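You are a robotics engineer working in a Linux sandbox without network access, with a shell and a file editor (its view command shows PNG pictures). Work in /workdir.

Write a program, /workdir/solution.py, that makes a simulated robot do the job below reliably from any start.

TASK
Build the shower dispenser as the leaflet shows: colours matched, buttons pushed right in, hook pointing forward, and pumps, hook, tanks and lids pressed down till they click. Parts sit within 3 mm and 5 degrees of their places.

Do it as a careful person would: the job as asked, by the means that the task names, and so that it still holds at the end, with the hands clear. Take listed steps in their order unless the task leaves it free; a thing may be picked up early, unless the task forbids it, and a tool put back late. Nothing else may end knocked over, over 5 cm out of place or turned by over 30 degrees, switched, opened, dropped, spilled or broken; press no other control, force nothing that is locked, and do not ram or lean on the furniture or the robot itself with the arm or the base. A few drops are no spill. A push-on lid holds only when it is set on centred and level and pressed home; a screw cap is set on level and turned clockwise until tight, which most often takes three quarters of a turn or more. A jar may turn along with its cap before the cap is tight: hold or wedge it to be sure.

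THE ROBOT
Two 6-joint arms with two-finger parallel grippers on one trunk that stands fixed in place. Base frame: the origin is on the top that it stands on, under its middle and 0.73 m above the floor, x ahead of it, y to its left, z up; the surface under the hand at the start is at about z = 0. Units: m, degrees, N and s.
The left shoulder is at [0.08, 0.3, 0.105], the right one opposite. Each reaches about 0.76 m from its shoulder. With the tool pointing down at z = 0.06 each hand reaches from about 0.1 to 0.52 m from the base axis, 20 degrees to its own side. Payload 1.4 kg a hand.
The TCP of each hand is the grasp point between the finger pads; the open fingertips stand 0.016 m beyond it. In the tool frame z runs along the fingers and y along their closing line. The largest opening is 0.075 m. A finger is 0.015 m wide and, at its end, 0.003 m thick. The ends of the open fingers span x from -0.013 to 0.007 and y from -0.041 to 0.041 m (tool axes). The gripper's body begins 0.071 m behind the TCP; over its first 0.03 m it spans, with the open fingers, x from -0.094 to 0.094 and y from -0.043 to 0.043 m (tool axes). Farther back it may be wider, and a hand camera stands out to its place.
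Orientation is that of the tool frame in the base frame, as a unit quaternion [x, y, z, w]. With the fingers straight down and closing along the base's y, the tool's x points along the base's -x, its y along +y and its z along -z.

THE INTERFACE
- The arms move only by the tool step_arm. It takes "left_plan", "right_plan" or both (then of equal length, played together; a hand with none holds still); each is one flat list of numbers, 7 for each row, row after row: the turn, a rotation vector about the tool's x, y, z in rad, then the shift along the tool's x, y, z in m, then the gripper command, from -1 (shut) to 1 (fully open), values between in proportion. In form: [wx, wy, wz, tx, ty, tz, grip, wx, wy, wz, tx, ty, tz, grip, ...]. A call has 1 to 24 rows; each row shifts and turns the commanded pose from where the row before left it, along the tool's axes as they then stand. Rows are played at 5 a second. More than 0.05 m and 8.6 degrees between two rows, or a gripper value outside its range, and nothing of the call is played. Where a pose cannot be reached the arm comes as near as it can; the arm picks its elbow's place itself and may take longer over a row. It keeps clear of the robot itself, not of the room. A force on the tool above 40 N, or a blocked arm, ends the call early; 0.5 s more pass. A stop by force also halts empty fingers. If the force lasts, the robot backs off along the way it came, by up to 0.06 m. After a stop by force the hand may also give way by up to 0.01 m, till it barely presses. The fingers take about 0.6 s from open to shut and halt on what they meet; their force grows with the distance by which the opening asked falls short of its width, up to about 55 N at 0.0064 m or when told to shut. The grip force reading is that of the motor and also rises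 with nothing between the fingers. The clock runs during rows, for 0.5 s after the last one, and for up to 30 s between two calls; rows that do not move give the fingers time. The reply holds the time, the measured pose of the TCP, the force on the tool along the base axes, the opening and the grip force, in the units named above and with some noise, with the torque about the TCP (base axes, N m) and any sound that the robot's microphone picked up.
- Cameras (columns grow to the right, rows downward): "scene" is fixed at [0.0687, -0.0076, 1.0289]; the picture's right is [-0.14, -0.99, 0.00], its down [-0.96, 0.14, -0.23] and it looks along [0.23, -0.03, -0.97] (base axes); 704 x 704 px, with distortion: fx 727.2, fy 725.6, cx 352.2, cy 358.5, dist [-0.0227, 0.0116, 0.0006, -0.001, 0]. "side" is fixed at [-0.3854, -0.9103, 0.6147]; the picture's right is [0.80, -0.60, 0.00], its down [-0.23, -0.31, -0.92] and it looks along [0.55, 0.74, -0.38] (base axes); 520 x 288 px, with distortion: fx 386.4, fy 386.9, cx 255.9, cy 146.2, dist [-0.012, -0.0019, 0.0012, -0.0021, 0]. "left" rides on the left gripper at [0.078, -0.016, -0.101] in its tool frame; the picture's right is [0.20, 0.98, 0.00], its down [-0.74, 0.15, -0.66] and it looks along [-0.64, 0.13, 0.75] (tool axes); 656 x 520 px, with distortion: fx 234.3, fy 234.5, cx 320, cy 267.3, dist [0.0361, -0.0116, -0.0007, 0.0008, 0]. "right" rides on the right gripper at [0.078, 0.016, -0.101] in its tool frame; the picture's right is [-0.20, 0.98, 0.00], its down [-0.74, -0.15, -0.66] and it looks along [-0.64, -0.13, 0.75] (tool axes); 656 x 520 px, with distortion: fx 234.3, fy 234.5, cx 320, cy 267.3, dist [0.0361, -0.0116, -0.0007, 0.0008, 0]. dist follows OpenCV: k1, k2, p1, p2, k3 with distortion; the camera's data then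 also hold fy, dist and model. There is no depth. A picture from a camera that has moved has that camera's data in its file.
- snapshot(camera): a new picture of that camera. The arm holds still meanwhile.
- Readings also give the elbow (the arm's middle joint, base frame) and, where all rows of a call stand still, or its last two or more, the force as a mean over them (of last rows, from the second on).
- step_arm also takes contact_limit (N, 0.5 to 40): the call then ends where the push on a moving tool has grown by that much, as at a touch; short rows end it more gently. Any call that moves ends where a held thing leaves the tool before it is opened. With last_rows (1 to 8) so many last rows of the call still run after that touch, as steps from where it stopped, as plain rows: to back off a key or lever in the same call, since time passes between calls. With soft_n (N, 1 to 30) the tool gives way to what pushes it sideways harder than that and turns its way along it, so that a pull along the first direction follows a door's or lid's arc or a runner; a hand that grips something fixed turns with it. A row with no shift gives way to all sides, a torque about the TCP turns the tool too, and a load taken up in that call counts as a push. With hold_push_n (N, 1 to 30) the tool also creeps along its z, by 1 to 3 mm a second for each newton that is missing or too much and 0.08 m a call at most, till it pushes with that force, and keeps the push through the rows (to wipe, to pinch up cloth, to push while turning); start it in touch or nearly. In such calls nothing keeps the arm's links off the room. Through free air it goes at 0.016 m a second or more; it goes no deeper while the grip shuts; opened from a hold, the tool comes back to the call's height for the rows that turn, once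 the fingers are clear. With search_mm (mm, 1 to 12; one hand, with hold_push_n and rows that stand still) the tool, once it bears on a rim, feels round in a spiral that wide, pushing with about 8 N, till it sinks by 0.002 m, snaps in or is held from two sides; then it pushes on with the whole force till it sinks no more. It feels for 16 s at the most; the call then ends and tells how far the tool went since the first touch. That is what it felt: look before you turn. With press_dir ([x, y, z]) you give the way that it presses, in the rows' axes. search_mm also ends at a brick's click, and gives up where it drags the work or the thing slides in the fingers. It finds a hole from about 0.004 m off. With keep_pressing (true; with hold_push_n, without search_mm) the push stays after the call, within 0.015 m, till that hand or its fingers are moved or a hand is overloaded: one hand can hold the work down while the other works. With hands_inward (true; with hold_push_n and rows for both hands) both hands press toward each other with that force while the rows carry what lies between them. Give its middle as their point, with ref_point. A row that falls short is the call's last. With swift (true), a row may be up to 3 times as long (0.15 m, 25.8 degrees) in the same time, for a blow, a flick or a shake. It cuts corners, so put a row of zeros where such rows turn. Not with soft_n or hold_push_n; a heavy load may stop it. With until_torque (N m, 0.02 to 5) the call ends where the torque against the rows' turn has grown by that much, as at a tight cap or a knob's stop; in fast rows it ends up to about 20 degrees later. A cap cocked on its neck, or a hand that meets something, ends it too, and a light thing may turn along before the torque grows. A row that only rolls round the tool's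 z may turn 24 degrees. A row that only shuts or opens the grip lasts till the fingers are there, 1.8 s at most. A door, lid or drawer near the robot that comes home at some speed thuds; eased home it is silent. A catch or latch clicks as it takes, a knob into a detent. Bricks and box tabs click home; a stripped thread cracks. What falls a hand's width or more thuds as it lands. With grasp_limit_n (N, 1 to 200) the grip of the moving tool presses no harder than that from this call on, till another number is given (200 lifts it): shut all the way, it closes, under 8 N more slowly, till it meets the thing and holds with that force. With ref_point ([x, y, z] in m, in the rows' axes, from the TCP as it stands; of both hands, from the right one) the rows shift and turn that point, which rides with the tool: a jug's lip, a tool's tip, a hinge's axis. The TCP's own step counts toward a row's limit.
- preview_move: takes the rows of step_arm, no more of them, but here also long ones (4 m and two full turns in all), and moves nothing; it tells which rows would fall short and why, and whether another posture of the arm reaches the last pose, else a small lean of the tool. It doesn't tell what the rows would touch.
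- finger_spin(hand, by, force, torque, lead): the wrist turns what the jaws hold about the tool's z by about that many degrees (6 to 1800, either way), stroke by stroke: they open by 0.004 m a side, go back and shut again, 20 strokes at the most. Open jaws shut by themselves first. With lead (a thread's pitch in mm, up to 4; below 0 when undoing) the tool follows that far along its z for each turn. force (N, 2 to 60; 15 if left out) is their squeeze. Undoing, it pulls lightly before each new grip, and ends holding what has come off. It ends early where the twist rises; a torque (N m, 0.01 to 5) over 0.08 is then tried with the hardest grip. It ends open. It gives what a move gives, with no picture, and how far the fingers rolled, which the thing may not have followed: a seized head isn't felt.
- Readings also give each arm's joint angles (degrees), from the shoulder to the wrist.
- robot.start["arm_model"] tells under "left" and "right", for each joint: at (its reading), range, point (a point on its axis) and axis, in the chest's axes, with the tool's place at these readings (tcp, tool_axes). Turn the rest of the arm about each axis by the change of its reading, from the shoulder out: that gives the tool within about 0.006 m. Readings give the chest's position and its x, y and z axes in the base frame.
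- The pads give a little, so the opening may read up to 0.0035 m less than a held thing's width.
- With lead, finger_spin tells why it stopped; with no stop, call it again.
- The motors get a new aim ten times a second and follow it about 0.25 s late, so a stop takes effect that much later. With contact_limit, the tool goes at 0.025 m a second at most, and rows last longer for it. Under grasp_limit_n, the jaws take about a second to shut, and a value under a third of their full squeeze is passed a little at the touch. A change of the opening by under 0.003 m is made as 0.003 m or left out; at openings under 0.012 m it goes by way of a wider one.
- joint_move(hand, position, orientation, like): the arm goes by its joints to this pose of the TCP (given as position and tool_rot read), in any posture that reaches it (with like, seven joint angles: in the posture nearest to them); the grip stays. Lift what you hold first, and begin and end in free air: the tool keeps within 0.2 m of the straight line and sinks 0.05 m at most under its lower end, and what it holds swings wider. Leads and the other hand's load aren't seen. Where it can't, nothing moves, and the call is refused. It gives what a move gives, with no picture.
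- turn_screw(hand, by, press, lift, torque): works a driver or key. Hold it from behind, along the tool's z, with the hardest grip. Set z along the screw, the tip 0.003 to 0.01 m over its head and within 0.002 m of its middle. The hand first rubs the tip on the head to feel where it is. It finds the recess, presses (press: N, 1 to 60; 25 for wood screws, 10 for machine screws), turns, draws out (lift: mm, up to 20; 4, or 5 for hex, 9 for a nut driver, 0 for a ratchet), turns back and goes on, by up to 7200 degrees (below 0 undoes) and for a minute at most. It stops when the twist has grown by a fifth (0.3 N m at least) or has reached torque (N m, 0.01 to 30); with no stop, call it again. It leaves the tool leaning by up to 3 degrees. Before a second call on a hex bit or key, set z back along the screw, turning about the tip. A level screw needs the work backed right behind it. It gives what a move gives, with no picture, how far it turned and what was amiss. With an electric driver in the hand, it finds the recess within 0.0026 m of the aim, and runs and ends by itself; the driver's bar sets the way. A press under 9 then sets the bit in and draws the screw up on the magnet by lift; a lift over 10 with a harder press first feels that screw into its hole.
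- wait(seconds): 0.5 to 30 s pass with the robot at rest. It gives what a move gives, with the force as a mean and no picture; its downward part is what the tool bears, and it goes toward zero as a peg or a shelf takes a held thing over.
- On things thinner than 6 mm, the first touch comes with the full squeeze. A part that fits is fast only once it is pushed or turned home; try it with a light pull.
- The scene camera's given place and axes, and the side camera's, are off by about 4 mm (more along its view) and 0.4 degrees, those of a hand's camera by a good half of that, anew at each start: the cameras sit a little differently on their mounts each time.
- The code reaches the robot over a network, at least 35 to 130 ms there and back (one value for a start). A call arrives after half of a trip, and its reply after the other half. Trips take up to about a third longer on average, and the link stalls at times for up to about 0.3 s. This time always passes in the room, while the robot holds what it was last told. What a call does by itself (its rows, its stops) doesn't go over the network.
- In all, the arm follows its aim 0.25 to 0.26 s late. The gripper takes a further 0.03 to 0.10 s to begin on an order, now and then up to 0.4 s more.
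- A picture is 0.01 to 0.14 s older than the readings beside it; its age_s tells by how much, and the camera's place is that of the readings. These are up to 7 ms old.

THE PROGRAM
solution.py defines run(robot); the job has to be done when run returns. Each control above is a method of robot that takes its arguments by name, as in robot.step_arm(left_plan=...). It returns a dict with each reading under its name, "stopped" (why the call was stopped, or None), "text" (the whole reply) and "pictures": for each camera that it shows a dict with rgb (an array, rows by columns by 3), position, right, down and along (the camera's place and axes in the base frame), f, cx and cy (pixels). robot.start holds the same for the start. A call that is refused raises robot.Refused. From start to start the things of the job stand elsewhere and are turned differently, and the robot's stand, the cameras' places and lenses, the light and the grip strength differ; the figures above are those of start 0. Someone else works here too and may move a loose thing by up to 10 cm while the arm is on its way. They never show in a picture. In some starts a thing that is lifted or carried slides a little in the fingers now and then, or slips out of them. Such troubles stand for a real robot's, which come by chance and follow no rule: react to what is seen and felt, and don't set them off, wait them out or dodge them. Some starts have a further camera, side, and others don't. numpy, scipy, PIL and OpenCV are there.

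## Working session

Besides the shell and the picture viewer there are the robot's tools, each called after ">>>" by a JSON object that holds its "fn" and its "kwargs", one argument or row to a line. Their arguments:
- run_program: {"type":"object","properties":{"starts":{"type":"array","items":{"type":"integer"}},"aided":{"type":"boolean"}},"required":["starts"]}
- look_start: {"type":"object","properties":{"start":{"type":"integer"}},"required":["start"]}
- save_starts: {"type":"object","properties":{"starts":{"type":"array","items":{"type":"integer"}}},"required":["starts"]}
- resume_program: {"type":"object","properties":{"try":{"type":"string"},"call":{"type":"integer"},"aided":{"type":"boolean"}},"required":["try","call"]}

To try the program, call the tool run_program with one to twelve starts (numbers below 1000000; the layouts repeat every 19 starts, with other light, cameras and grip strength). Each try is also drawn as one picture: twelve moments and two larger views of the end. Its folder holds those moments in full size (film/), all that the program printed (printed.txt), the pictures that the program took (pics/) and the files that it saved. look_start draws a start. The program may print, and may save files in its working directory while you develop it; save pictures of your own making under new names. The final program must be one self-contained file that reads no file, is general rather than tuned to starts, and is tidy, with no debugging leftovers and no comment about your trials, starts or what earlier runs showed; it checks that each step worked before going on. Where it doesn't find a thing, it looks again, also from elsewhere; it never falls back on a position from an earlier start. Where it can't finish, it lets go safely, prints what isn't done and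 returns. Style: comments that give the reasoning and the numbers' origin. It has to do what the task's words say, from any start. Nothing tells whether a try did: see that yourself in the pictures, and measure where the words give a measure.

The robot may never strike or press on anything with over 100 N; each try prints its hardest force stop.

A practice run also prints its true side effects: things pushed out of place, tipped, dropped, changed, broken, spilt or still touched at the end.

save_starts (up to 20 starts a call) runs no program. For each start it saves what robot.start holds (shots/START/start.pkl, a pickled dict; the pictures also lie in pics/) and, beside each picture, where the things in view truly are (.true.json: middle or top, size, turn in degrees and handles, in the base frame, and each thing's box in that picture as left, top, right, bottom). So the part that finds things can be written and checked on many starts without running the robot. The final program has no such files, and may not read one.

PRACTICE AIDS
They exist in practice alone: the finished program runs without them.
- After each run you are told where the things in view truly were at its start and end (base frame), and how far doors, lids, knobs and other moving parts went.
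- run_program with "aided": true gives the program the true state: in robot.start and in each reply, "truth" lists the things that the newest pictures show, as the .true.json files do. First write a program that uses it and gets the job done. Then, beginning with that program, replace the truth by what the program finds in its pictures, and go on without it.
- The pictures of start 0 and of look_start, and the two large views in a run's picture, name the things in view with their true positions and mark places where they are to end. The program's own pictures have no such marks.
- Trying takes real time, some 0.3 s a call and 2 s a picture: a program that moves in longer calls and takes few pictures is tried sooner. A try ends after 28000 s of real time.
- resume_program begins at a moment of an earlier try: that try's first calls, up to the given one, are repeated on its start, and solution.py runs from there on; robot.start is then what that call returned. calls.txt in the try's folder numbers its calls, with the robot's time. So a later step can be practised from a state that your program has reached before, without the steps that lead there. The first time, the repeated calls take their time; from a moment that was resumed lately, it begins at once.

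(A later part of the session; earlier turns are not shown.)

```bash
cd /workdir; cat src/c_vision.py src/d_space.py src/e_kit.py
```

```text
# --------------------------------------------------------------------------
# Vision: fitting a shape's edges to pictures.
# --------------------------------------------------------------------------

def soft(value, width):
    return 1 / (1 + np.exp(np.clip(-value / width, -20, 20)))


def sample(image, pixels):
    """Bilinear look-up of an n x m array of pixels."""
    return cv2.remap(image, pixels.astype(np.float32), None, cv2.INTER_LINEAR,
                     borderMode=cv2.BORDER_REPLICATE)


def given_pose(picture):
    axes = np.array([picture["right"], picture["down"], picture["along"]]).T
    return rigid(Rotation.from_matrix(axes).as_matrix(), picture["position"])


class View:
    """A picture, its camera's pose, and how much each pixel has each look."""

    def __init__(self, picture, pose, solids=()):
        self.pose, self.solids = pose, list(solids)
        self.rgb = picture["rgb"].astype(np.float32)
        self.focal = np.array([picture["f"], picture.get("fy", picture["f"])])
        self.centre = np.array([picture["cx"], picture["cy"]])
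        self.lens = np.array(picture.get("dist", np.zeros(5)), float)
        self.size = np.array(self.rgb.shape[1::-1])
        # Ratios of the channels stay put when the light changes. As logarithms
        # (red / green, blue / green), the board is at (0.31, -0.16).
        red, green, blue = np.log(cv2.GaussianBlur(self.rgb, (0, 0), 0.7) + 8).transpose(2, 0, 1)
        u, v, level = red - green, blue - green, (red + green + blue) / 3
        board = (abs(u - 0.31) < 0.12) & (abs(v + 0.16) < 0.12) & (abs(level - 4.45) < 0.45)
        middle = 4.5
        if board.mean() > 0.02:
            u, v = u - np.median(u[board]) + 0.31, v - np.median(v[board]) - 0.16
            middle = np.median(level[board])
        # The limits lie between white (0.05, 0) and each colour with the lamp's glare on it.
        tints = np.array([np.minimum(v - u - 0.16, -u - 0.03), np.minimum(u - 0.15, u + 1.5 * v - 0.26),
                          np.minimum(-u, -v) - 0.06])
        grey = soft(0.23 - u + v, 0.05) * soft(-tints.max(0), 0.035)
        # A part tints the white beside it, so its own fuller colour must count for more.
        colours = list(soft(tints, 0.035) * np.clip(0.7 + tints, 0.7, 1.2))
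        bright = soft(level - middle - 0.2, 0.1)
        brown = soft(u - 0.22, 0.03) * soft(-v, 0.03) * soft(middle + 0.5 - level, 0.1)
        # A pump is told from the board by its hue, and from grey things by its brightness.
        black, white = grey * (1 - bright), grey * bright
        self.looks = np.array(colours + [2 * level, -2 * level, grey, black, brown, soft(-v - 0.8, 0.05),
                                         0.8 * (black - level), 0.5 * (white + grey + level), 2 * level],
                              np.float32)
        # How much a step in brightness, either way, counts for an edge of each look.
        self.blind = 1.0 * (np.array(LOOKS) == "crease")

    def project(self, points):
        local = (points - self.pose[:3, 3]) @ self.pose[:3, :3]
        flat = local[..., :2] / np.maximum(local[..., 2:], 0.01)
        x, y = flat[..., 0], flat[..., 1]
        k1, k2, p1, p2, k3 = self.lens
        r2 = np.minimum(x * x + y * y, 3.6)  # the lens model folds back beyond the corners
        gain = 1 + r2 * (k1 + r2 * (k2 + r2 * k3))
        bent = np.stack([x * gain + 2 * p1 * x * y + p2 * (r2 + 2 * x * x),
                         y * gain + 2 * p2 * x * y + p1 * (r2 + 2 * y * y)], -1)
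        return bent * self.focal + self.centre

    def at_height(self, pixels, z):
        """Where the rays of these pixels meet a level plane."""
        flat = cv2.undistortPoints(((pixels - self.centre) / self.focal).reshape(-1, 1, 2),
                                   np.eye(3), self.lens)[:, 0]
        rays = np.c_[flat, np.ones(len(flat))] @ self.pose[:3, :3].T
        eye = self.pose[:3, 3]
        return eye + rays * ((z - eye[2]) / np.minimum(rays[:, 2], -1e-3))[:, None]

    def scale(self, point):
        """Pixels per metre at a point."""
        return self.focal[0] / np.maximum((point - self.pose[:3, 3]) @ self.pose[:3, 2], 0.03)

    def outline(self, corners):
        """A mask of what a convex thing with these corners covers."""
        pairs = np.array(list(itertools.combinations(corners, 2)))
        points = np.linspace(pairs[:, 0], pairs[:, 1], 12).reshape(-1, 3)
        points = points[unit(points - self.pose[:3, 3]) @ self.pose[:3, 2] > 0.3]
        mask = np.zeros(self.size[::-1], np.uint8)
        if len(points) > 2:
            cv2.fillConvexPoly(mask, cv2.convexHull(np.rint(self.project(points)).astype(np.int32)), 1)
        return mask

    def blobs(self, look, z, allowed, least=0.5):
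        """Patches of a look, laid on a level plane: their points and areas."""
        mask = (self.looks[LOOKS.index(look)] > least).astype(np.uint8) & allowed
        mask = cv2.morphologyEx(mask, cv2.MORPH_OPEN, np.ones((3, 3), np.uint8))
        for contour in cv2.findContours(mask, cv2.RETR_LIST, cv2.CHAIN_APPROX_NONE)[0]:
            if cv2.contourArea(contour, oriented=True) < 0:  # the others are holes
                points = self.at_height(contour[:, 0].astype(float), z)
                yield points, cv2.contourArea(points[:, :2].astype(np.float32))

    def sees(self, points, solids=()):
        """Which points are in the picture, with no solid in front of them."""
        pixels, eye = self.project(points), self.pose[:3, 3]
        seen = ((pixels > 3) & (pixels < self.size - 4)).all(1)
        seen &= (points - eye) @ self.pose[:3, 2] > 0.02
        for planes in self.solids + list(solids):
            start = planes[:, :3] @ eye + planes[:, 3]
            rate = (points[seen] - eye) @ planes[:, :3].T
            share = -start / np.where(abs(rate) < 1e-12, 1e-12, rate)
            enter = np.where(rate < 0, share, 0).max(1)
            leave = np.where(rate >= 0, share, 1).min(1)
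            seen[seen] = np.maximum(enter, 0) >= np.minimum(leave, 1)
        return seen

    def edges(self, shape, pose, solids=()):
        """The edge samples in sight: numbers, points, pixels and inward normals."""
        to_eye = unit(carry(inverse(pose), self.pose[None, :3, 3]) - shape.points)
        least = np.where(shape.hidden.any(1), 0, 0.15)  # marks blur at a grazing angle
        # An edge seen end on covers few pixels, so it keeps only as few of its samples.
        kept = np.arange(len(least)) * 0.618 % 1 < 1.25 * across(shape.along, to_eye)
        index = np.flatnonzero(kept & ((shape.face * to_eye).sum(1) > least)
                               & ((shape.hidden * to_eye).sum(1) <= 0))
        points = carry(pose, shape.points[index])
        seen = self.sees(points, list(solids) + placed(shape, pose, -0.4 * MM))
        index, points = index[seen], points[seen]
        pixels = self.project(points)
        along, inward = (self.project(points + 1e-4 * way[index] @ pose[:3, :3].T) - pixels
                         for way in (shape.along, shape.inward))
        normals = unit(along[:, ::-1] * [-1, 1])
        return index, points, pixels, normals * np.sign((normals * inward).sum(1))[:, None]

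    def contrast(self, looks, pixels, normals, reach):
        """How much more of its look lies inside each edge than outside it."""
        inner, outer = (np.clip(np.rint(pixels + way * reach * normals), 0, self.size - 1).astype(int)
                        for way in (1, -1))
        step = self.looks[looks, inner[..., 1], inner[..., 0]] - self.looks[looks, outer[..., 1], outer[..., 0]]
        if self.blind[looks].any():
            plain = self.looks[-1, inner[..., 1], inner[..., 0]] - self.looks[-1, outer[..., 1], outer[..., 0]]
            step = np.where(self.blind[looks], np.maximum(step, self.blind[looks] * np.minimum(abs(plain), 1)), step)
        return np.clip(step, -0.5, 1)

    def search(self, looks, pixels, normals, reach):
        """The offset of the best edge along each normal, and its strength (0 to 1)."""
        offsets = np.arange(-round(2 * reach), round(2 * reach) + 1) / 2
        line = pixels[:, None] + offsets[:, None] * normals[:, None]
        across = normals[:, None]
        step = length(sample(self.rgb, line + across / 2) - sample(self.rgb, line - across / 2))
        match = sum(self.contrast(looks[:, None], line, across, r) for r in (1.6, 2.8)) / 2
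        strength = np.clip(1.3 * match, 0, 1) * np.minimum(1.3 * step / (step + 10), 1)
        peak = (step[:, 1:-1] >= step[:, 2:]) & (step[:, 1:-1] > step[:, :-2])
        strength = strength[:, 1:-1] * peak
        best = (strength * np.exp(-0.5 * (offsets[1:-1] / reach) ** 2)).argmax(1)
        row = np.arange(len(best))
        a, b, c = (step[row, best + k] for k in range(3))
        fine = np.clip(0.5 * (a - c) / np.minimum(a - 2 * b + c, -1e-6), -1, 1)
        return offsets[best + 1] + fine / 2, strength[row, best]

    def slopes(self, points, normals, frame):
        """Pixels that each edge moves along its normal for a twist in `frame`."""
        local = (points - self.pose[:3, 3]) @ self.pose[:3, :3]
        pull = normals * self.focal / local[:, 2:]
        pull = np.c_[pull, -(pull * local[:, :2]).sum(1) / local[:, 2]]
        pull = pull @ self.pose[:3, :3].T @ frame[:3, :3]
        return np.c_[np.cross(carry(inverse(frame), points), pull), pull]


def placed(shape, pose, grow=1.5 * MM):
    """A shape's solids at a pose, as planes."""
    back = inverse(pose)
    return [planes @ back - [0, 0, 0, grow] for planes in shape.solids]


@dataclass
class Fit:
    pose: np.ndarray
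    score: float        # the share of the edges in sight that were found in place
    count: int          # edge samples in sight
    weight: np.ndarray  # what the pictures tell of a twist in the fit's frame (1 / covariance)

    @property
    def merit(self):
        """The edges explained, beyond the 0.3 of them that chance may give."""
        return (self.score - 0.3) * self.count


def fit(views, shape, guess, sigma, frame=None, solids=()):
    """The pose of a shape that is off `guess` by about `sigma`, a twist in `frame`."""
    frame = shift(guess[:3, 3]) if frame is None else frame
    local = inverse(frame) @ guess
    rng = np.random.default_rng(0)

    def sightings(six):
        pose = frame @ twist(six) @ local
        found = [(view, *view.edges(shape, pose, solids)) for view in views]
        return [entry for entry in found if len(entry[1])]

    def doubt(found, sigma):
        """By how many pixels the edges may be off."""
        return max([np.sqrt(((view.slopes(points, normals, frame) * sigma) ** 2).sum(1).mean())
                    for view, _, points, _, normals in found], default=0)

    # Far off, nearest edges mislead: draw poses and keep the best, in rounds.
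    six, width = np.zeros(6), sigma
    found = sightings(six)
    for _ in range(7):
        off = doubt(found, width)
        if off < 1.5:
            break
        draws = six + width * np.r_[np.zeros((1, 6)), rng.normal(size=(300, 6))]
        poses, merit = frame @ twist(draws) @ local, -0.7 * ((draws / sigma) ** 2).sum(1)
        for view, index, points, _, normals in found:
            pick = rng.permutation(len(index))[:200]
            pixels = view.project(carry(poses, shape.points[index[pick]]))
            widest = np.maximum(5 * MM * view.scale(points[pick, None]), 5)  # within the narrower marks
            for reach in (2, np.clip(off / 2, 3, widest)):
                merit += view.contrast(shape.look[index[pick]], pixels, normals[pick], reach).sum(1) / 2
        best = draws[np.argsort(-merit)[:15]]
        six, width = best[:7].mean(0), 0.25 * width + 0.75 * best.std(0)
        found = sightings(six)

    # Then Gauss-Newton on the distances to the edges, searching ever nearer.
    weight, hits = np.zeros((6, 6)), [np.zeros(0)]
    for reach in (6, 4, 3, 2.5, 2, 2):
        if not found:
            break
        # Close by, the 0.25 mm to which a shape is known count for more than the blur.
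        coarse = np.concatenate([np.hypot(0.95, 0.35 * MM * view.scale(points))
                                 for view, _, points, _, _ in found])
        reach = min(reach, 2 + 2 * doubt(found, sigma))
        slope, offset, strength = (np.concatenate(column) for column in zip(*[
            (view.slopes(points, normals, frame),
             *view.search(shape.look[index], pixels, normals, reach * np.median(coarse) ** 2))
            for view, index, points, pixels, normals in found]))
        slope, offset, step = slope / coarse[:, None], offset / coarse, np.zeros(6)
        for _ in range(4):
            miss = offset - slope @ step
            trust = strength / (1 + (miss / (reach / 4)) ** 2) / (reach / 3) ** 2
            weight = slope.T @ (trust[:, None] * slope)
            step = np.linalg.solve(weight + np.diag(sigma ** -2.0),
                                   slope.T @ (trust * offset) - six / sigma ** 2)
        hits = [strength * np.exp(-0.5 * ((offset - slope @ step) / 0.8) ** 2)]
        six = untwist(twist(step) @ twist(six))
        found = sightings(six)
    hits = hits[0]
    return Fit(frame @ twist(six) @ local, hits.sum() / max(len(hits), 1), len(hits), weight)


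def sweep(view, shape, poses, span, solids=()):
    """Slide a shape over the table from each pose; the best places, likeliest first."""
    step = 3 * MM if max(span) < 0.06 else 5 * MM
    slides = np.stack(np.meshgrid(*(np.arange(-s, s + MM, step) for s in span)), -1).reshape(-1, 2)
    results = []
    for pose in poses:
        index, points, pixels, normals = view.edges(shape, pose, solids)
        if len(index) < 12:
            continue
        pick = np.unique(np.linspace(0, len(index) - 1, 90).astype(int))
        rates = np.array([view.project(points[pick] + MM * way) - pixels[pick] for way in (X, Y)]) / MM
        moved = pixels[pick] + np.tensordot(slides, rates, 1)
        reach = max(2, step * view.scale(pose[:3, 3]))
        merit = view.contrast(shape.look[index[pick]], moved, normals[pick], reach).mean(1)
        # Of two equal matches, the one that explains more edges is the likelier.
        results.append((merit.max() * len(index) ** 0.3, shift([*slides[merit.argmax()], 0]) @ pose))
    return [pose for _, pose in sorted(results, key=lambda result: -result[0])]


# --------------------------------------------------------------------------
# Room to move: the arm is a set of balls, and everything else a set of boxes.
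# --------------------------------------------------------------------------

def hand_balls():
    """Rows of x, y, z, radius in the tool frame, and which finger carries each ball."""
    rows = []
    # A finger is a wedge. Along its slanting back edge the balls lie close together,
    # or a box's edge would pass between them.
    for k, z in enumerate((14.5, 11, 7, 3, -2, -6, -11, -16, -22, -35, -52)):
        radius = np.interp(z, (-52, -11, 14.5), (25, 7.5, 3.3)) / 2
        back = np.interp(z, (-52, -22, 14.5), (-60, -38, -7))
        rows += [(x, side * radius, z, radius, side) for side in (1, -1)
                 for x in np.linspace(back + radius, 6 - radius, 1 if k in (1, 3, 5, 7) else 3)]
    # The rest is padded by 4 mm or more, as the pose is less sure far from the TCP.
    rows += [(x, y, -80, 21, 0) for x in (-78, -52, -27, -3) for y in (-26, 0, 26)]  # palm
    rows += [(-44, 0, z, 38, 0) for z in (-115, -145, -175)]                         # roll motor
    rows += [(x, 0, -118, 22, 0) for x in (15, 45)]                                  # camera's stalk
    rows = np.array(rows)
    return rows[:, :4] * MM, rows[:, 4]


HAND_BALLS, FINGER_OF_BALL = hand_balls()
FORE_BALLS = np.array([(0, 0, z, 0.045) for z in (0.1, 0.15, 0.2, 0.25)])
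WRIST_BALLS = np.array([(x, 0, WRIST, 0.04) for x in (-0.045, 0, 0.045)])
CAMERA_RADIUS = 26 * MM
NO_LOAD = np.zeros((0, 4))
LEVER = np.array([0.4, 0.4, 0.35, 0.25, 0.2, 0.1])  # about how far a radian moves the hand


def hand_points(gap):
    return HAND_BALLS[:, :3] + np.multiply.outer(np.multiply.outer(gap / 2, FINGER_OF_BALL), Y)


def box(low, high, frame=np.eye(4)):
    """A box, as its middle's pose and half sizes, from two corners in mm."""
    low, high = np.multiply(low, MM), np.multiply(high, MM)
    return frame @ shift((low + high) / 2), (high - low) / 2


def box_gaps(points, radii, boxes):
    """The least gap between sets of balls (... x n x 3) and each box: ... x boxes."""
    flat = np.ascontiguousarray(points.reshape(-1, 3).T, np.float32)
    back = inverse(np.array([pose for pose, _ in boxes])).astype(np.float32)
    gaps = []
    for frame, (_, half) in zip(back, boxes):
        out = abs(frame[:3, :3] @ flat + frame[:3, 3:]) - half[:, None].astype(np.float32)
        gap = np.sqrt((np.maximum(out, 0) ** 2).sum(0)) + np.minimum(out.max(0), 0)
        gaps.append((gap.reshape(points.shape[:-1]) - radii).min(-1))
    return np.stack(gaps, -1)


def arm_balls(base, q, gap, load=NO_LOAD):
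    """Middles and radii of the balls of a hand, its load, its wrist and its forearm."""
    _, fore, wrist, tool = links(base, q)
    groups = [(tool, hand_points(gap)), (tool, load[:, :3]), (wrist, WRIST_BALLS[:, :3]),
              (fore, FORE_BALLS[:, :3])]
    return (np.concatenate([carry(frame, middles) for frame, middles in groups], -2),
            np.concatenate([HAND_BALLS, load, WRIST_BALLS, FORE_BALLS])[:, 3])


def route(start, goal, room, rng):
    """Joint waypoints from start to goal, or None: a roadmap whose edges are tried lazily.

    room(q) gives the gap to each obstacle.
    """
    def far(a, b):
        return length((a - b) * LEVER)

    ends = np.array([start, goal])
    at_ends, least = room(ends), min(limit_gap(ends).min(), 0)
    at_ends = np.minimum(at_ends, np.maximum(at_ends.min(1, keepdims=True), 10 * MM)) - 2 * MM

    def free(q):
        # 25 mm cover the sag and the corners that the lagging arm cuts. The ends may
        # have less, and from there the room must grow.
        need = (at_ends + 0.12 * far(q[:, None], ends)[..., None]).min(1)
        return (room(q) >= np.minimum(need, 25 * MM)).all(1) & (limit_gap(q) >= least)

    if free(np.linspace(start, goal, int(far(start, goal) / 0.012) + 2)).all():
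        return ends
    share = np.clip(rng.uniform(-0.3, 1.3, (500, 1)), 0, 1)
    noise = rng.normal([0, -0.6, -0.3, 0.3, 0, 0], 0.6, (500, 6)) * rng.uniform(0.1, 0.9, (500, 1))
    nodes = np.clip(start + share * (goal - start) + noise, LOWEST + 3 * DEG, HIGHEST - 3 * DEG)
    nodes = np.vstack([ends, nodes[free(nodes)][:120]])
    cost, tried = far(nodes[:, None], nodes) + 0.03, set()
    for _ in range(600):
        before = dijkstra(cost, indices=0, return_predecessors=True)[1]
        chain = [1]
        while chain[0] > 0:
            chain.insert(0, before[chain[0]])
        if chain[0] < 0:
            break
        for a, b in sorted(set(zip(chain, chain[1:])) - tried):
            tried.add((a, b))
            if not free(np.linspace(nodes[a], nodes[b], int(cost[a, b] / 0.012))).all():
                cost[a, b] = cost[b, a] = np.inf
                break
        else:
            return nodes[chain]
    return None


# --------------------------------------------------------------------------
# The kit: how each kind of part can lie, can be held, and goes in.
# --------------------------------------------------------------------------

PAD = 10 * MM  # the spot of the pads that is put on a part, along the tool's z
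UPRIGHT, ON_BACK, UPSIDE_DOWN = about(Y, np.array([0, 90, 180]) * DEG)
ON_LEFT, ON_RIGHT = about(X, np.array([-90, 90]) * DEG)


class Kind:
    """Lengths are given in mm, and turns in degrees.

    boxes:  corners of the boxes that the part fills, its main one first
    twins:  the turns that leave it the same
    rests:  how it can lie, each with the turn about z after which that repeats
    usual:  how many of these, from the first, it is usually found in
    grips:  closing axis, point between the pads, and a cost for being less good
    seat:   its middle when home, in the body's frame, with y counted from its column
    way:    the direction in which it goes in
    travel: how far it goes in
    entries: the ways to put it in, the best first: how much of its travel it goes in
            the fingers, and the points by which it comes, counted back from the mouth
    stays:  how far it must be in to stay when it is let go
    slack:  how far beside its seat the play and the chamfers still guide it in
    """

    def __init__(self, name, shape, boxes, twins, rests, usual, grips,
                 seat, way, travel, entries, stays, slack):
        self.name, self.shape, self.twins, self.rests, self.usual = name, shape, twins, rests, usual
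        self.boxes = [box(*corners) for corners in boxes]
        self.half, self.way = self.boxes[0][1], way
        self.seat, self.travel = np.multiply(seat, MM), travel * MM
        self.stays, self.slack = stays * MM, slack * MM
        self.entries = [(depth * MM, np.multiply(lead, MM)) for depth, lead in entries]
        self.nose = way * (abs(way) @ self.half)  # the middle of the end that goes in first
        self.balls = np.vstack([self.fill(*one) for one in self.boxes])
        holds, known = [], np.zeros((0, 4, 4))
        for axis, point, cost in grips:
            facing = rigid(np.array([np.cross(axis, np.roll(axis, 1)), axis, np.roll(axis, 1)]).T)
            width = 2 * self.half @ abs(axis)
            for angle in np.arange(0, 360, 10) * DEG:
                grasp = shift(np.multiply(point, MM)) @ facing @ about(Y, angle) @ shift(-PAD * Z)
                gaps = box_gaps(carry(grasp, hand_points(width + 2 * MM)), HAND_BALLS[:, 3], self.boxes)
                if gaps.min() > 0.5 * MM and (abs(known - grasp).max((1, 2)) > 1e-4).all():
                    holds.append((grasp, width, cost))
                    known = np.vstack([known, twins @ grasp])
        self.grasps, self.widths, self.costs = (np.array(column) for column in zip(*holds))

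    @staticmethod
    def fill(pose, half):
        """Balls that fill a box."""
        count = np.ceil(half / (14 * MM))
        middles = np.array(list(itertools.product(*((2 * np.arange(n) + 1) / n - 1 for n in count))))
        return np.c_[carry(pose, middles * half), np.full(len(middles), 0.85 * length(half / count))]

    def lying(self, rest, period, step):
        """It rests this way at the origin, turned in steps."""
        height = self.half @ abs(rest[2, :3])
        return shift(height * Z) @ about(Z, np.arange(0, period, step) * DEG) @ rest


def turns(count):
    return about(Z, np.arange(count) * 2 * np.pi / count)


PUMP = Kind("pump", lambda _: pump_shape(), [([-12, -12, -23], [12, 12, 23])], turns(24),
            rests=[(ON_BACK, 360), (UPRIGHT, 1)], usual=2,
            grips=[(X, (0, 0, 0), 0), (Z, (0, 0, 0), 0.5), (-Z, (0, 0, 0), 0.5)],
            seat=(HOLE_X, 0, 55), way=-Z, travel=30, entries=[(10, [(0, 0, 25)])], stays=5, slack=2)
BUTTON = Kind("button", button_shape, [([-19, -18, -11], [19, 18, 11])],
              spin(np.pi * np.array([0 * X, X, Y, Z])),
              rests=[(UPRIGHT, 180), (ON_BACK, 180), (ON_LEFT, 180)], usual=1,
              grips=[(Y, (-12, 0, 0), 0), (Y, (-14, 0, 5), 0.6), (Y, (-16, 0, 8), 1.5),
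                     (X, (0, 0, 0), 0), (Z, (0, 0, 0), 0.1)],
              seat=(-38, 0, WINDOW_Z), way=X, travel=21.5, stays=11.5, slack=1.7,
              entries=[(depth, [(-back, 0, 0), (-back, 0, 25)]) for depth, back in ((19, 17), (16, 10), (14, 9))])
HOOK = Kind("hook", lambda _: hook_shape(),
            [([-12, -8, -22], [12, 8, 22]), ([-33, -3, 9], [-12, 3, 15]), ([-37, -3, 9], [-28, 3, 25])],
            turns(1), rests=[(ON_LEFT, 360), (ON_RIGHT, 360), (UPRIGHT, 360), (ON_BACK, 360)], usual=3,
            grips=[(way * axis, point, cost) for way in (1, -1) for axis, point, cost in
                   ((Y, (0, 0, 8), 0), (X, (0, 3, -3), 0.1), (X, (0, -3, -3), 0.1), (Z, (2, 0, 0), 0.2))],
            seat=(SLOT[0], SLOT[1], 60), way=-Z, travel=24, entries=[(8, [(0, 0, 25)])], stays=4, slack=1.5)
TANK = Kind("tank", tank_shape, [([-27, -27, -47.5], [27, 27, 47.5])], turns(4),
            rests=[(ON_BACK, 360), (UPRIGHT, 90), (UPSIDE_DOWN, 90)], usual=2,
            grips=[(X, (0, 0, z), cost) for z, cost in ((-28, 0.2), (-8, 0.05), (12, 0), (32, 0.05))],
            seat=(HOLE_X, 0, DECK + 47.5), way=-Z, travel=16, stays=8, slack=4,
            entries=[(16, [(-12, 0, 8), (-65, 0, 12)])])
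LID = Kind("lid", lid_shape, [([-27, -27, -9], [27, 27, 9])], turns(4),
           rests=[(UPRIGHT, 90)], usual=1,
           grips=[(X, (0, 0, 6), 0)],
           seat=(HOLE_X, 0, DECK + 98), way=-Z, travel=6, entries=[(4, [(0, 0, 22)])], stays=2, slack=2.3)
STEPS = (PUMP, BUTTON, HOOK, TANK, LID)  # the leaflet's order; its step 1 stands in the jig


class Part:
    def __init__(self, kind, colour=None):
        self.kind, self.colour, self.shape = kind, colour, kind.shape(colour)
        self.name = f"{colour} {kind.name}" if colour else kind.name
        self.pose = None     # None while it is held or not found
        self.seat = None     # the seat that it has been put into
        self.home = self.held = False
        self.bias = 0        # how much better a button must look turned by 90 degrees to be believed so
        self.attempts = self.presses = 0

    def arrive(self):
        self.home, self.pose = True, self.seat

    def boxes(self):
        return [(self.pose @ pose, half) for pose, half in self.kind.boxes]

    def corners(self):
        return carry(self.pose, self.shape.corners)
```

```bash
cd /workdir; cat src/f_bench.py src/g_arm.py
```

```text
# --------------------------------------------------------------------------
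# The bench: where everything is, as far as the pictures have shown it.
# --------------------------------------------------------------------------

BODY, LEAFLET = body_shape(), leaflet_shape()
LEAFLET_LEAN = about(Y, 30 * DEG)
BOARD = ([-136, -347, 0], [144, 373, BOARD_TOP])
# The scene camera's pole, which leans back from its foot, and the arms' feet and columns.
POLE = [box([-50, -50, 0], [50, 50, 45]), box([-40, -40, 0], [40, 40, 110]),
        box([-30, -30, 0], [30, 30, 700], shift(0.08 * Z) @ about(Y, -25 * DEG))]
STANDS = [box([x0, 300 * side - wide, 0], [x1, 300 * side + wide, z]) for side in (1, -1)
          for x0, x1, wide, z in ((18, 102, 112, 52), (22, 98, 38, 100))]
LEVEL = spread([0.3, 0.3, 4], [3, 3, 0.3])  # how unsure a part is that lies flat,
TIPPED = spread([7, 7, 4], [3, 3, 4])       # and one that may lean on something
FOUND = 0.42                                # true fits score 0.5 to 0.9, false ones under 0.35


def box_corners(pose, half):
    return carry(pose, block(-half, half))


class Bench:
    def __init__(self):
        self.body, self.leaflet, self.clutter = None, None, []
        self.ghosts = []  # kinds and places that a close look has shown to be empty
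        self.parts = [Part(PUMP) for _ in COLOURS] + [Part(HOOK)] + [
            Part(kind, colour) for kind in (BUTTON, TANK, LID) for colour in COLOURS]

    # ----- What is where

    def of(self, kind):
        return [part for part in self.parts if part.kind is kind]

    def others(self, *without):
        return [part for part in self.parts if part.pose is not None and part not in without]

    def ground(self):
        return [box([-500, -900, -50], [900, 900, 0]), box(*BOARD, self.body)]

    def fixtures(self):
        body = [([FRONT, -111, 0], [40.5, 111, DECK]), ([36.5, -85, 0], [40.5, 107, PLATE_TOP]),
                ([-52, 88, 0], [53, 122, 20]), ([-52, -122, 0], [53, -88, 20])]  # the last two: its jig
        if self.leaflet is None:  # then all that is behind the board is kept clear
            leaflet = box([0, -400, 0], [150, 400, 304], self.body @ shift(0.16 * X) @ LEAFLET_LEAN)
        else:
            leaflet = box([0, -210, 0], [150, 210, 304], self.leaflet)
        return [box(*corners, self.body) for corners in body] + [leaflet] + POLE + STANDS + self.clutter

    def obstacles(self, *without):
        """Every box, the table and the board first."""
        return self.ground() + self.fixtures() + [one for part in self.others(*without)
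                                                  for one in part.boxes()]

    def solids(self, *without):
        """What may hide a part."""
        return placed(BODY, self.body) + [one for part in self.others(*without)
                                          for one in placed(part.shape, part.pose)]

    def height(self, points):
        """Of the ground under these points."""
        local = carry(inverse(self.body), np.atleast_2d(points))[:, :2] / MM
        return ((local > BOARD[0][:2]) & (local < BOARD[1][:2])).all(1) * BOARD_TOP * MM

    def seats(self, part):
        """The free places where this part belongs."""
        columns = [BAY[part.colour]] if part.colour else BAY.values() if part.kind is PUMP else [0]
        seats = [self.body @ shift(part.kind.seat + y * MM * Y) for y in columns]
        taken = [other.seat for other in self.parts if other.seat is not None and other is not part]
        return [seat for seat in seats if not any(np.allclose(seat, one) for one in taken)]

    # ----- Finding things

    def find_body(self, view):
        """Its pink stripe is tried on every pink patch of about that size."""
        stripe, fits = np.array([-29.5, BAY["pink"], DECK]) * MM, []
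        for points, area in view.blobs("pink", stripe[2], np.ones(view.size[::-1], np.uint8)):
            if 200 < area / MM ** 2 < 1200:
                poses = shift(points.mean(0)) @ turns(120) @ shift(-stripe)
                fits += [fit([view], BODY, pose, spread([0.1, 0.1, 2], [4, 4, 3]))
                         for pose in sweep(view, BODY, poses, (6 * MM, 6 * MM))[:1]]
        best = max(fits, key=lambda one: one.score, default=None)
        if best is not None and best.score > FOUND:
            heading = np.arctan2(best.pose[1, 0], best.pose[0, 0])
            self.body = shift(best.pose[:3, 3] * [1, 1, 0]) @ about(Z, heading)
        return self.body is not None

    def locate(self, view, sigma, frame):
        """Correct a view's pose by the body and the parts that are home in it."""
        shape = Shape.joined([(BODY, np.eye(4))] + [(part.shape, inverse(self.body) @ part.pose)
                                                    for part in self.parts if part.home])
        loose = [one for part in self.others() if not part.home for one in placed(part.shape, part.pose)]
        return fit([view], shape, self.body, sigma, frame, loose)

    def find_surroundings(self, view):
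        """The leaflet, somewhere behind the board, and the cloth beside it."""
        poses = self.body @ shift(0.18 * X) @ about(Z, np.arange(-24, 25, 2) * DEG) @ LEAFLET_LEAN
        fits = [fit([view], LEAFLET, pose, spread([0.1, 0.5, 1.5], [5, 5, 0.3]), solids=self.solids())
                for pose in sweep(view, LEAFLET, poses, (0.06, 0.18), self.solids())[:2]]
        best = max(fits, key=lambda one: one.score, default=None)
        if best is not None and best.score > 0.3:
            self.leaflet = best.pose
        for points, area in view.blobs("yellow", 0.025, self.work_area(view)):
            if area > 0.06 ** 2:
                middle, size, angle = cv2.minAreaRect(points[:, :2].astype(np.float32))
                # Its ragged, soft fringe may be brushed; the heap is up to 7 cm high.
                self.clutter.append((shift([*middle, 0.03]) @ about(Z, angle * DEG),
                                     np.r_[np.multiply(size, 0.4), 0.03]))

    def work_area(self, view):
        middle = self.body[1, 3]
        return view.outline(block([0.03, middle - 0.62, 0], [0.68, middle + 0.62, 0.001]))

    def unexplained(self, view):
        """The pixels of the work area that no known thing covers."""
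        known = [box_corners(*one) for one in self.fixtures()[:2] + STANDS]
        known += [part.corners() for part in self.others()]
        if self.leaflet is not None:
            known.append(carry(self.leaflet, LEAFLET.corners))
        covered = np.max([view.outline(corners) for corners in known], 0)
        return self.work_area(view) & (1 - cv2.dilate(covered, np.ones((3, 3), np.uint8)))

    def lay(self, view, part, pose):
        """Move a pose along the line of sight until the part just touches the ground."""
        ray = pose[:3, 3] - view.pose[:3, 3]
        points = carry(pose, np.vstack([part.shape.points, part.shape.corners]))
        return shift(ray * (self.height(points) - points[:, 2]).max() / min(ray[2], -0.03)) @ pose

    def level(self, view, part, guess):
        """The pose nearest to a guess in which a part lies flat, along the line of sight."""
        kind = part.kind
        ups = np.array([rest[2, :3] @ twin[:3, :3].T for rest, _ in kind.rests for twin in kind.twins])
        up = guess[:3, :3] @ ups[(ups @ guess[2, :3]).argmax()]
        righting = spin(unit(np.cross(up, Z)) * np.arccos(min(up[2], 1)))
        flat = shift(guess[:3, 3]) @ righting @ rigid(guess[:3, :3])
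        rise = self.height(flat[:3, 3])[0] - carry(flat, part.shape.corners)[:, 2].min()
        ray = flat[:3, 3] - view.pose[:3, 3]
        return shift(ray * rise / min(ray[2], -0.03)) @ flat

    def over_edge(self, part, pose):
        """The way off the board, if a part lies across its edge or within 6 mm outside it."""
        beyond = (carry(inverse(self.body) @ pose, part.shape.corners)[:, None, :2] / MM
                  - np.array(BOARD)[:, :2]) * [[-1], [1]]
        if beyond.max() > 0 and beyond.max((1, 2)).min() < 6:
            return self.body[:3, :3] @ [-X, -Y, X, Y][beyond.max(0).argmax()]

    def may_lean(self, part, pose):
        balls = part.kind.balls
        touching = box_gaps(carry(pose, balls[:, :3]), balls[:, 3], self.obstacles(part)[2:]).min() < 0
        return touching or self.over_edge(part, pose) is not None

    def refit(self, view, part, guess):
        """Fit a loose part near a guess: lying flat, unless leaning explains it better."""
        solids, level = self.solids(part), self.level(view, part, guess)
        flat = fit([view], part.shape, level, LEVEL, solids=solids)
        if not self.may_lean(part, flat.pose):
            return flat
        starts, outward = [guess], self.over_edge(part, flat.pose)
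        if outward is not None:
            tilts = about(np.cross(Z, outward), np.array([10, 20, 30]) * DEG)
            starts += [self.lay(view, part, shift(flat.pose[:3, 3]) @ tilt @ rigid(flat.pose[:3, :3]))
                       for tilt in tilts]
        rough = (fit([view], part.shape, start, TIPPED, solids=solids) for start in starts)
        tipped = max((fit([view], part.shape, self.lay(view, part, one.pose), spread(2, [1.5, 1.5, 0.7]), solids=solids)
                      for one in rough), key=lambda one: one.merit)
        # A part across the board's edge is as likely to lean as not, and one that leant will still do so.
        lead = -0.03 if apart(level, guess)[1] > 6 * DEG else 0.12 if outward is None else 0.03
        return tipped if tipped.score > flat.score + lead else flat

    def mistrust(self, part, pose):
        """What is taken off a fit's score where such a part has been sought in vain."""
        return 0.15 * sum(kind is part.kind and length(place - pose[:3, 3]) < 0.02 for kind, place in self.ghosts)

    def in_seat(self, view, part, seat):
        """The best fit of a part anywhere along its way into a seat."""
        kind, out = part.kind, -seat[:3, :3] @ part.kind.way
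        if kind is HOOK:  # chrome on the white deck has no look of its own
            view.blind = np.ones_like(view.blind)
        sigma, solids = spread(1.5, 0.6 + 3 * abs(kind.way)), self.solids(part)
        return max((fit([view], part.shape, shift(out * proud) @ seat, sigma, solids=solids)
                    for proud in np.arange(0, kind.travel, 5 * MM)), key=lambda one: one.merit)

    def candidates(self, view, part, allowed):
        """Fits of a part to the unexplained patches of its colour, likeliest first."""
        kind, solids, fits = part.kind, self.solids(part), []
        look = part.colour or ("black" if kind is PUMP else "grey")
        face = np.prod(np.sort(2 * kind.half)[1:])
        # Pale wood is nearly grey, so patches of the hook must be grey beyond doubt.
        for points, area in view.blobs(look, BOARD_TOP * MM + kind.half.min(), allowed,
                                       0.75 if kind is HOOK else 0.5):
            if not 0.08 < area / face < 6:
                continue
            span = np.minimum(np.ptp(points[:, :2], axis=0) / 3 + kind.half.max() / 2, 0.055)
            under = self.height(points.mean(0))[0]
            for number, (rest, period) in enumerate(kind.rests):
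                poses = kind.lying(rest, period, 10)
                spot = view.at_height(view.project(points.mean(0)), under + poses[0, 2, 3])[0]
                for pose in sweep(view, part.shape, shift([*spot[:2], under]) @ poses, span, solids)[:2]:
                    found = fit([view], part.shape, pose, LEVEL, solids=solids)
                    found.score -= 0.05 * (number >= kind.usual) + self.mistrust(part, found.pose)
                    fits.append(found)
        return sorted(fits, key=lambda one: -one.merit)

    def find_parts(self, view):
        """Look for the parts that have no place. Large ones go first and hide their pixels."""
        tried = {}
        for part in sorted(self.parts, key=lambda part: -part.kind.half.prod()):
            if part.pose is not None or part.held:
                continue
            allowed = self.unexplained(view)
            if part.name not in tried:
                tried[part.name] = self.candidates(view, part, allowed)
            fits = [one for one in tried[part.name] if one.count > 12
                    and sample(allowed, view.project(one.pose[None, None, :3, 3])).all()]
            fits = [self.refit(view, part, one.pose) for one in fits[:3] if one.merit >= 0.7 * fits[0].merit]
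            best = max(fits, key=lambda one: one.merit, default=None)
            if best is not None and best.score - self.mistrust(part, best.pose) > FOUND and best.merit > 8:
                part.pose = best.pose
            part.debug = [round(one.score, 2) for one in fits]

    def review(self, view, close):
        """Check the loose parts in plain sight. Returns those that are nowhere in this view."""
        doubtful = {}
        for part in [part for part in self.others() if part.seat is None]:
            sight = view.sees(carry(part.pose, part.shape.points), self.solids(part)).mean()
            if sight < 0.6 or close and length(part.pose[:3, 3] - view.pose[:3, 3]) > 0.28:
                continue
            found = self.refit(view, part, part.pose)
            if close and part.kind is BUTTON:  # only from close by can its 38 mm be told from its 36 mm
                turned = self.refit(view, part, part.pose @ turns(4)[1])
                if turned.score > found.score + part.bias:
                    found = turned
                part.bias = max(part.bias, 0.08)
            part.debug = found.score
            if found.score < FOUND:
                doubtful[part], part.pose = part.pose, None
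            elif close or apart(found.pose, part.pose)[0] > 5 * MM:
                part.pose = found.pose
        self.find_parts(view)
        lost = [part for part in doubtful if part.pose is None]
        for part in lost:
            part.pose = doubtful[part]
        return lost


# --------------------------------------------------------------------------
# Driving an arm whose joints have friction and whose readings are off.
# --------------------------------------------------------------------------

READY = np.array([0, -10, 75, 75, 0, 0]) * DEG
PLAY = np.array([0.25, 0.6, 0.5, 0.6, 0.55, 0.38]) * DEG  # friction stops a joint so far short
BACKLASH = np.array([0.17, 0, 0, 0, 0, 0]) * DEG          # the base trails its motor by this
# What the readings may be off by: each joint, the base's place, and each joint
# once more for the part that changes with the posture.
ERRORS = np.r_[np.array([2, 2, 2, 3, 3, 4]) * DEG, np.array([9, 9, 3]) * MM, np.full(6, 0.25 * DEG)]
SQUEEZE = 60  # N; in a lighter grip the parts swivel at a touch
UPPER_ARM_BOXES = [box([-46, -46, -30], [46, 46, 0]), box([-34, -28, 0], [34, 28, 264])]


class Trouble(Exception):
    """A step went wrong: the job looks again and plans anew."""


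class Arm:
    """Joint angles q are those of the readings; poses are true ones, in the bench's frame."""

    def __init__(self, robot, hand):
        self.robot, self.hand = robot, hand
        self.stand = np.array([0.06, 0.3 * SIDE[hand], 0.105])
        self.parked = READY + [100 * DEG * SIDE[hand], 0, 0, 0, 0, 0]
        self.clicks, self.shunned = 0, np.zeros((0, 6))  # heard so far; postures that it failed to reach
        self.take(robot.start)
        self.mount = inverse(forward(self.stand, self.q)) @ given_pose(robot.start["pictures"][hand])
        self.errors, self.doubt, self.seen_at = np.zeros(15), np.diag(ERRORS ** 2), self.q
        self.aim, self.wanted = self.q.copy(), self.q.copy()  # as commanded, and as meant
        self.way, self.play, self.sag = np.zeros(6), PLAY.copy(), np.zeros(6)
        self.opening, self.neighbour = FULL_GAP, []  # the latter: boxes round the other arm, parked
        # What it holds, how wide that is, the tool's pose in that part's frame, and where it took it.
        self.part = self.width = self.grasp = self.taken_at = None

    # ----- Where it is

    def take(self, reply):
        def read(name):
            return reply[f"{self.hand}_{name}"]
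        turn = Rotation.from_quat(read("tool_rot")).as_matrix()
        self.q = solve(self.stand, rigid(turn, read("position")))
        self.gap, self.force = read("finger_gap"), np.array(read("wrist_force"))
        self.clicks += any(sound in reply["text"] for sound in ("snap", "click"))

    @property
    def base(self):
        return self.stand + self.errors[6:9]

    @property
    def offset(self):
        return self.errors[:6] + self.errors[9:]

    def tool(self):
        return forward(self.base, self.q + self.offset - BACKLASH * self.way)

    def solve(self, poses):
        return solve(self.base, poses) - self.offset

    def is_parked(self):
        return abs(self.wanted - self.parked).max() < DEG

    def load(self):
        """The balls of what it holds, in the tool frame."""
        if self.part is None:
            return NO_LOAD
        balls = self.part.kind.balls
        return np.c_[carry(inverse(self.grasp), balls[:, :3]), balls[:, 3]]

    def gaps(self, q, gap, boxes, load=NO_LOAD):
        """Between the arm, with a load, and each box; last, its own upper arm."""
        load = np.vstack([load, [*self.mount[:3, 3], CAMERA_RADIUS]])
        points, radii = arm_balls(self.base, q + self.offset, gap, load)
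        front = len(HAND_BALLS) + len(load)
        upper = links(self.base, q + self.offset)[0]
        own = box_gaps(carry(inverse(upper), points[..., :front, :]), radii[:front], UPPER_ARM_BOXES)
        return np.concatenate([box_gaps(points, radii, boxes), own.min(-1, keepdims=True)], -1)

    def outline(self, q):
        """Boxes round this arm, for the other one to keep clear of."""
        upper, fore, _, tool = links(self.base, q + self.offset)
        return [box([-50, -50, -40], [50, 50, 310], upper), box([-50, -50, 0], [50, 50, 330], fore),
                box([-100, -60, -210], [100, 60, 20], tool)]

    # ----- Learning its errors (a Kalman filter)

    def slopes(self):
        """The tool's twist for a change of each error."""
        joints = jacobian(self.q + self.offset)
        return np.hstack([joints, np.vstack([np.zeros((3, 3)), self.tool()[:3, :3].T]), joints])

    def uncertainty(self):
        """Of the tool's pose. What was learnt of another posture fades within some 25 degrees."""
        keep = np.r_[np.ones(9), np.full(6, np.exp(-length(self.q - self.seen_at) / (25 * DEG)))]
        self.errors, self.seen_at = self.errors * keep, self.q
        self.doubt = self.doubt * np.outer(keep, keep) + np.diag((1 - keep ** 2) * ERRORS ** 2)
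        return np.sqrt(np.diag(self.slopes() @ self.doubt @ self.slopes().T))

    def learn(self, tool, weight):
        """Take in where a picture puts the tool."""
        # Edge samples err alike, so the fit is half as sure as it reckons.
        noise = 4 * np.linalg.inv(weight + np.diag(spread(20, 100) ** -2.0)) + np.diag(spread(0.03, 0.1) ** 2)
        before = self.errors
        for _ in range(3):
            slopes = self.slopes()
            gain = self.doubt @ slopes.T @ np.linalg.inv(slopes @ self.doubt @ slopes.T + noise)
            miss = untwist(inverse(self.tool()) @ tool) + slopes @ (self.errors - before)
            self.errors = before + gain @ miss
        self.doubt = self.doubt - gain @ slopes @ self.doubt

    # ----- Moving

    def send(self, aims, **options):
        """Play commanded joint angles as rows."""
        chain = [self.aim]
        for aim in aims:  # rows may be 0.05 m and 8.6 degrees long
            far, turn = apart(forward(self.stand, chain[-1]), forward(self.stand, aim))
            chain += list(np.linspace(chain[-1], aim, int(max(far / 0.046, turn / (8 * DEG))) + 2)[1:])
        poses = forward(self.stand, chain)
        rows = np.c_[untwist(inverse(poses[:-1]) @ poses[1:]),
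                     np.full(len(chain) - 1, 2 * self.opening / FULL_GAP - 1)]
        for first in range(0, len(rows), 24):
            plan = {f"{self.hand}_plan": rows[first:first + 24].ravel().tolist()}
            reply = self.robot.step_arm(**plan, **options)
            self.take(reply)
            self.aim = chain[min(first + 24, len(rows))]
            if reply["stopped"] or "out of reach" in reply["text"]:
                self.give_up(f"was stopped ({reply['stopped'] or 'out of reach'})")

    def give_up(self, why):
        """Aim where the arm stands. Rows are relative, so only joint_move can make sure of that."""
        self.shunned = np.vstack([self.shunned, self.wanted])
        self.aim, self.wanted, self.sag = self.q.copy(), self.q.copy(), np.zeros(6)
        pose = forward(self.stand, self.q)
        with contextlib.suppress(self.robot.Refused):
            self.take(self.robot.joint_move(hand=self.hand, position=pose[:3, 3].tolist(),
                                            orientation=Rotation.from_matrix(pose[:3, :3]).as_quat().tolist()))
        raise Trouble(f"the {self.hand} arm {why}")

    def follow(self, path):
        """Lead each joint by its play, the way it is going, so that it keeps to the path."""
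        aims = []
        for q in list(path) + [path[-1]]:
            self.way = np.clip(self.way + (q - self.wanted) / (0.15 * DEG), -1, 1)
            self.wanted = q
            aims.append(q + self.sag + self.way * (self.play + BACKLASH))
        self.send(aims)

    def shortfall(self):
        """Of each joint after a move through free air, from which its play is learnt."""
        miss = self.wanted + BACKLASH * self.way - self.q
        if abs(miss + self.sag).max() > 3 * DEG:
            self.give_up("is held up")
        self.play = np.clip(self.play + 0.12 * miss * self.way, PLAY / 2, PLAY * 2.5)
        return miss

    def travel(self, waypoints):
        """Straight in the joints, halting at each corner, as the arm lags by a row or more."""
        path, self.sag = [], np.zeros(6)
        for a, b in zip([self.wanted, *waypoints], waypoints):
            poses = forward(self.stand, np.linspace(a, b, 11))
            far, turn = apart(poses[:-1], poses[1:])
            count = int(10 * max(far.max() / 0.03, turn.max() / (6.5 * DEG))) + 3
            share = np.linspace(0, 1, count + 1)[1:, None]
            path += list(a + (b - a) * (share + share ** 2 * (3 - 2 * share)) / 2) + [b]
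        self.follow(path)
        self.shortfall()

    def aimed(self):
        return forward(self.base, self.wanted + self.offset)

    def line(self, start, goal, step):
        """Joint angles along a straight move of the tool."""
        six = untwist(inverse(start) @ goal)
        count = int(max(length(six[3:]) / step, length(six[:3]) / (3 * DEG))) + 1
        path = self.solve(start @ twist(np.linspace(0, 1, count + 1)[:, None] * six))
        if limit_gap(path).min() < -1.5 * DEG:
            raise Trouble(f"the {self.hand} arm cannot reach along a straight move")
        return path

    def glide(self, goal, step=8 * MM):
        self.follow(self.line(self.aimed(), goal, step)[1:])

    def aside(self, goal, axis, point):
        """By how much a point of the tool is beside its place, seen along an axis."""
        return across((carry(self.tool(), point[None]) - carry(goal, point[None]))[0], axis)

    def settle(self, goal, back, axis, point, within):
        """Come to a pose from `back` of it, again and again until a point is well in line.

        A joint at rest sticks and then jumps, so small corrections fail. A run-up that
        takes every joint the same way each time ends within some 0.7 mm, and can be aimed.
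        """
        for tries in range(8):
            path = self.line(shift(back) @ goal, goal, 5 * MM)
            last = path[-1] - path[-2]
            way = np.where(abs(last) > 0.1 * DEG, np.sign(last), np.where(self.way < 0, -1, 1))
            lazy = abs(path[-1] - path[0]) < 0.7 * DEG
            start = np.where(lazy, path[-1] - 0.7 * DEG * way, path[0])
            lead_in = self.line(self.aimed(), shift(back) @ goal, 8 * MM)
            self.follow([*lead_in[1:-1], start, start, *np.where(lazy, path[-1], path)])
            self.sag += self.shortfall() / (1.5 + tries / 2)
            if self.aside(goal, axis, point) < within * (1 + tries / 8):
                break

    def bear(self, goal, way, point, force):
        """Push with a point of the tool, from as far as it has got on its line to a goal.

        A command set deeper would bend the soft wrist and push sideways. Leading each
        joint by its share of the load keeps the tool straight and the force true.
        Returns how far beyond the goal the tool has got.
        """
        def beyond():
            return (self.tool()[:3, 3] - goal[:3, 3]) @ way

        self.wanted = self.line(self.aimed(), shift(way * (beyond() + MM)) @ goal, 1)[-1]
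        lead = leads(self.wanted + self.offset, point, force)
        aim = self.wanted + self.sag + lead * min(1, MOST_LEAD / abs(lead).max())
        self.send([*np.linspace(self.aim, aim, 4)[1:], aim, aim])
        return beyond()

    def ease(self):
        """Take the push off where the tool stands."""
        self.wanted, self.sag = self.q.copy(), np.zeros(6)
        self.send(np.linspace(self.aim, self.wanted, 4)[1:])

    def set_fingers(self, gap):
        """With a limit, even one above their full force, the fingers shut gently."""
        self.opening = np.clip(gap, 0, FULL_GAP)
        self.send([self.aim] * (5 if gap else 8), grasp_limit_n=SQUEEZE)
```

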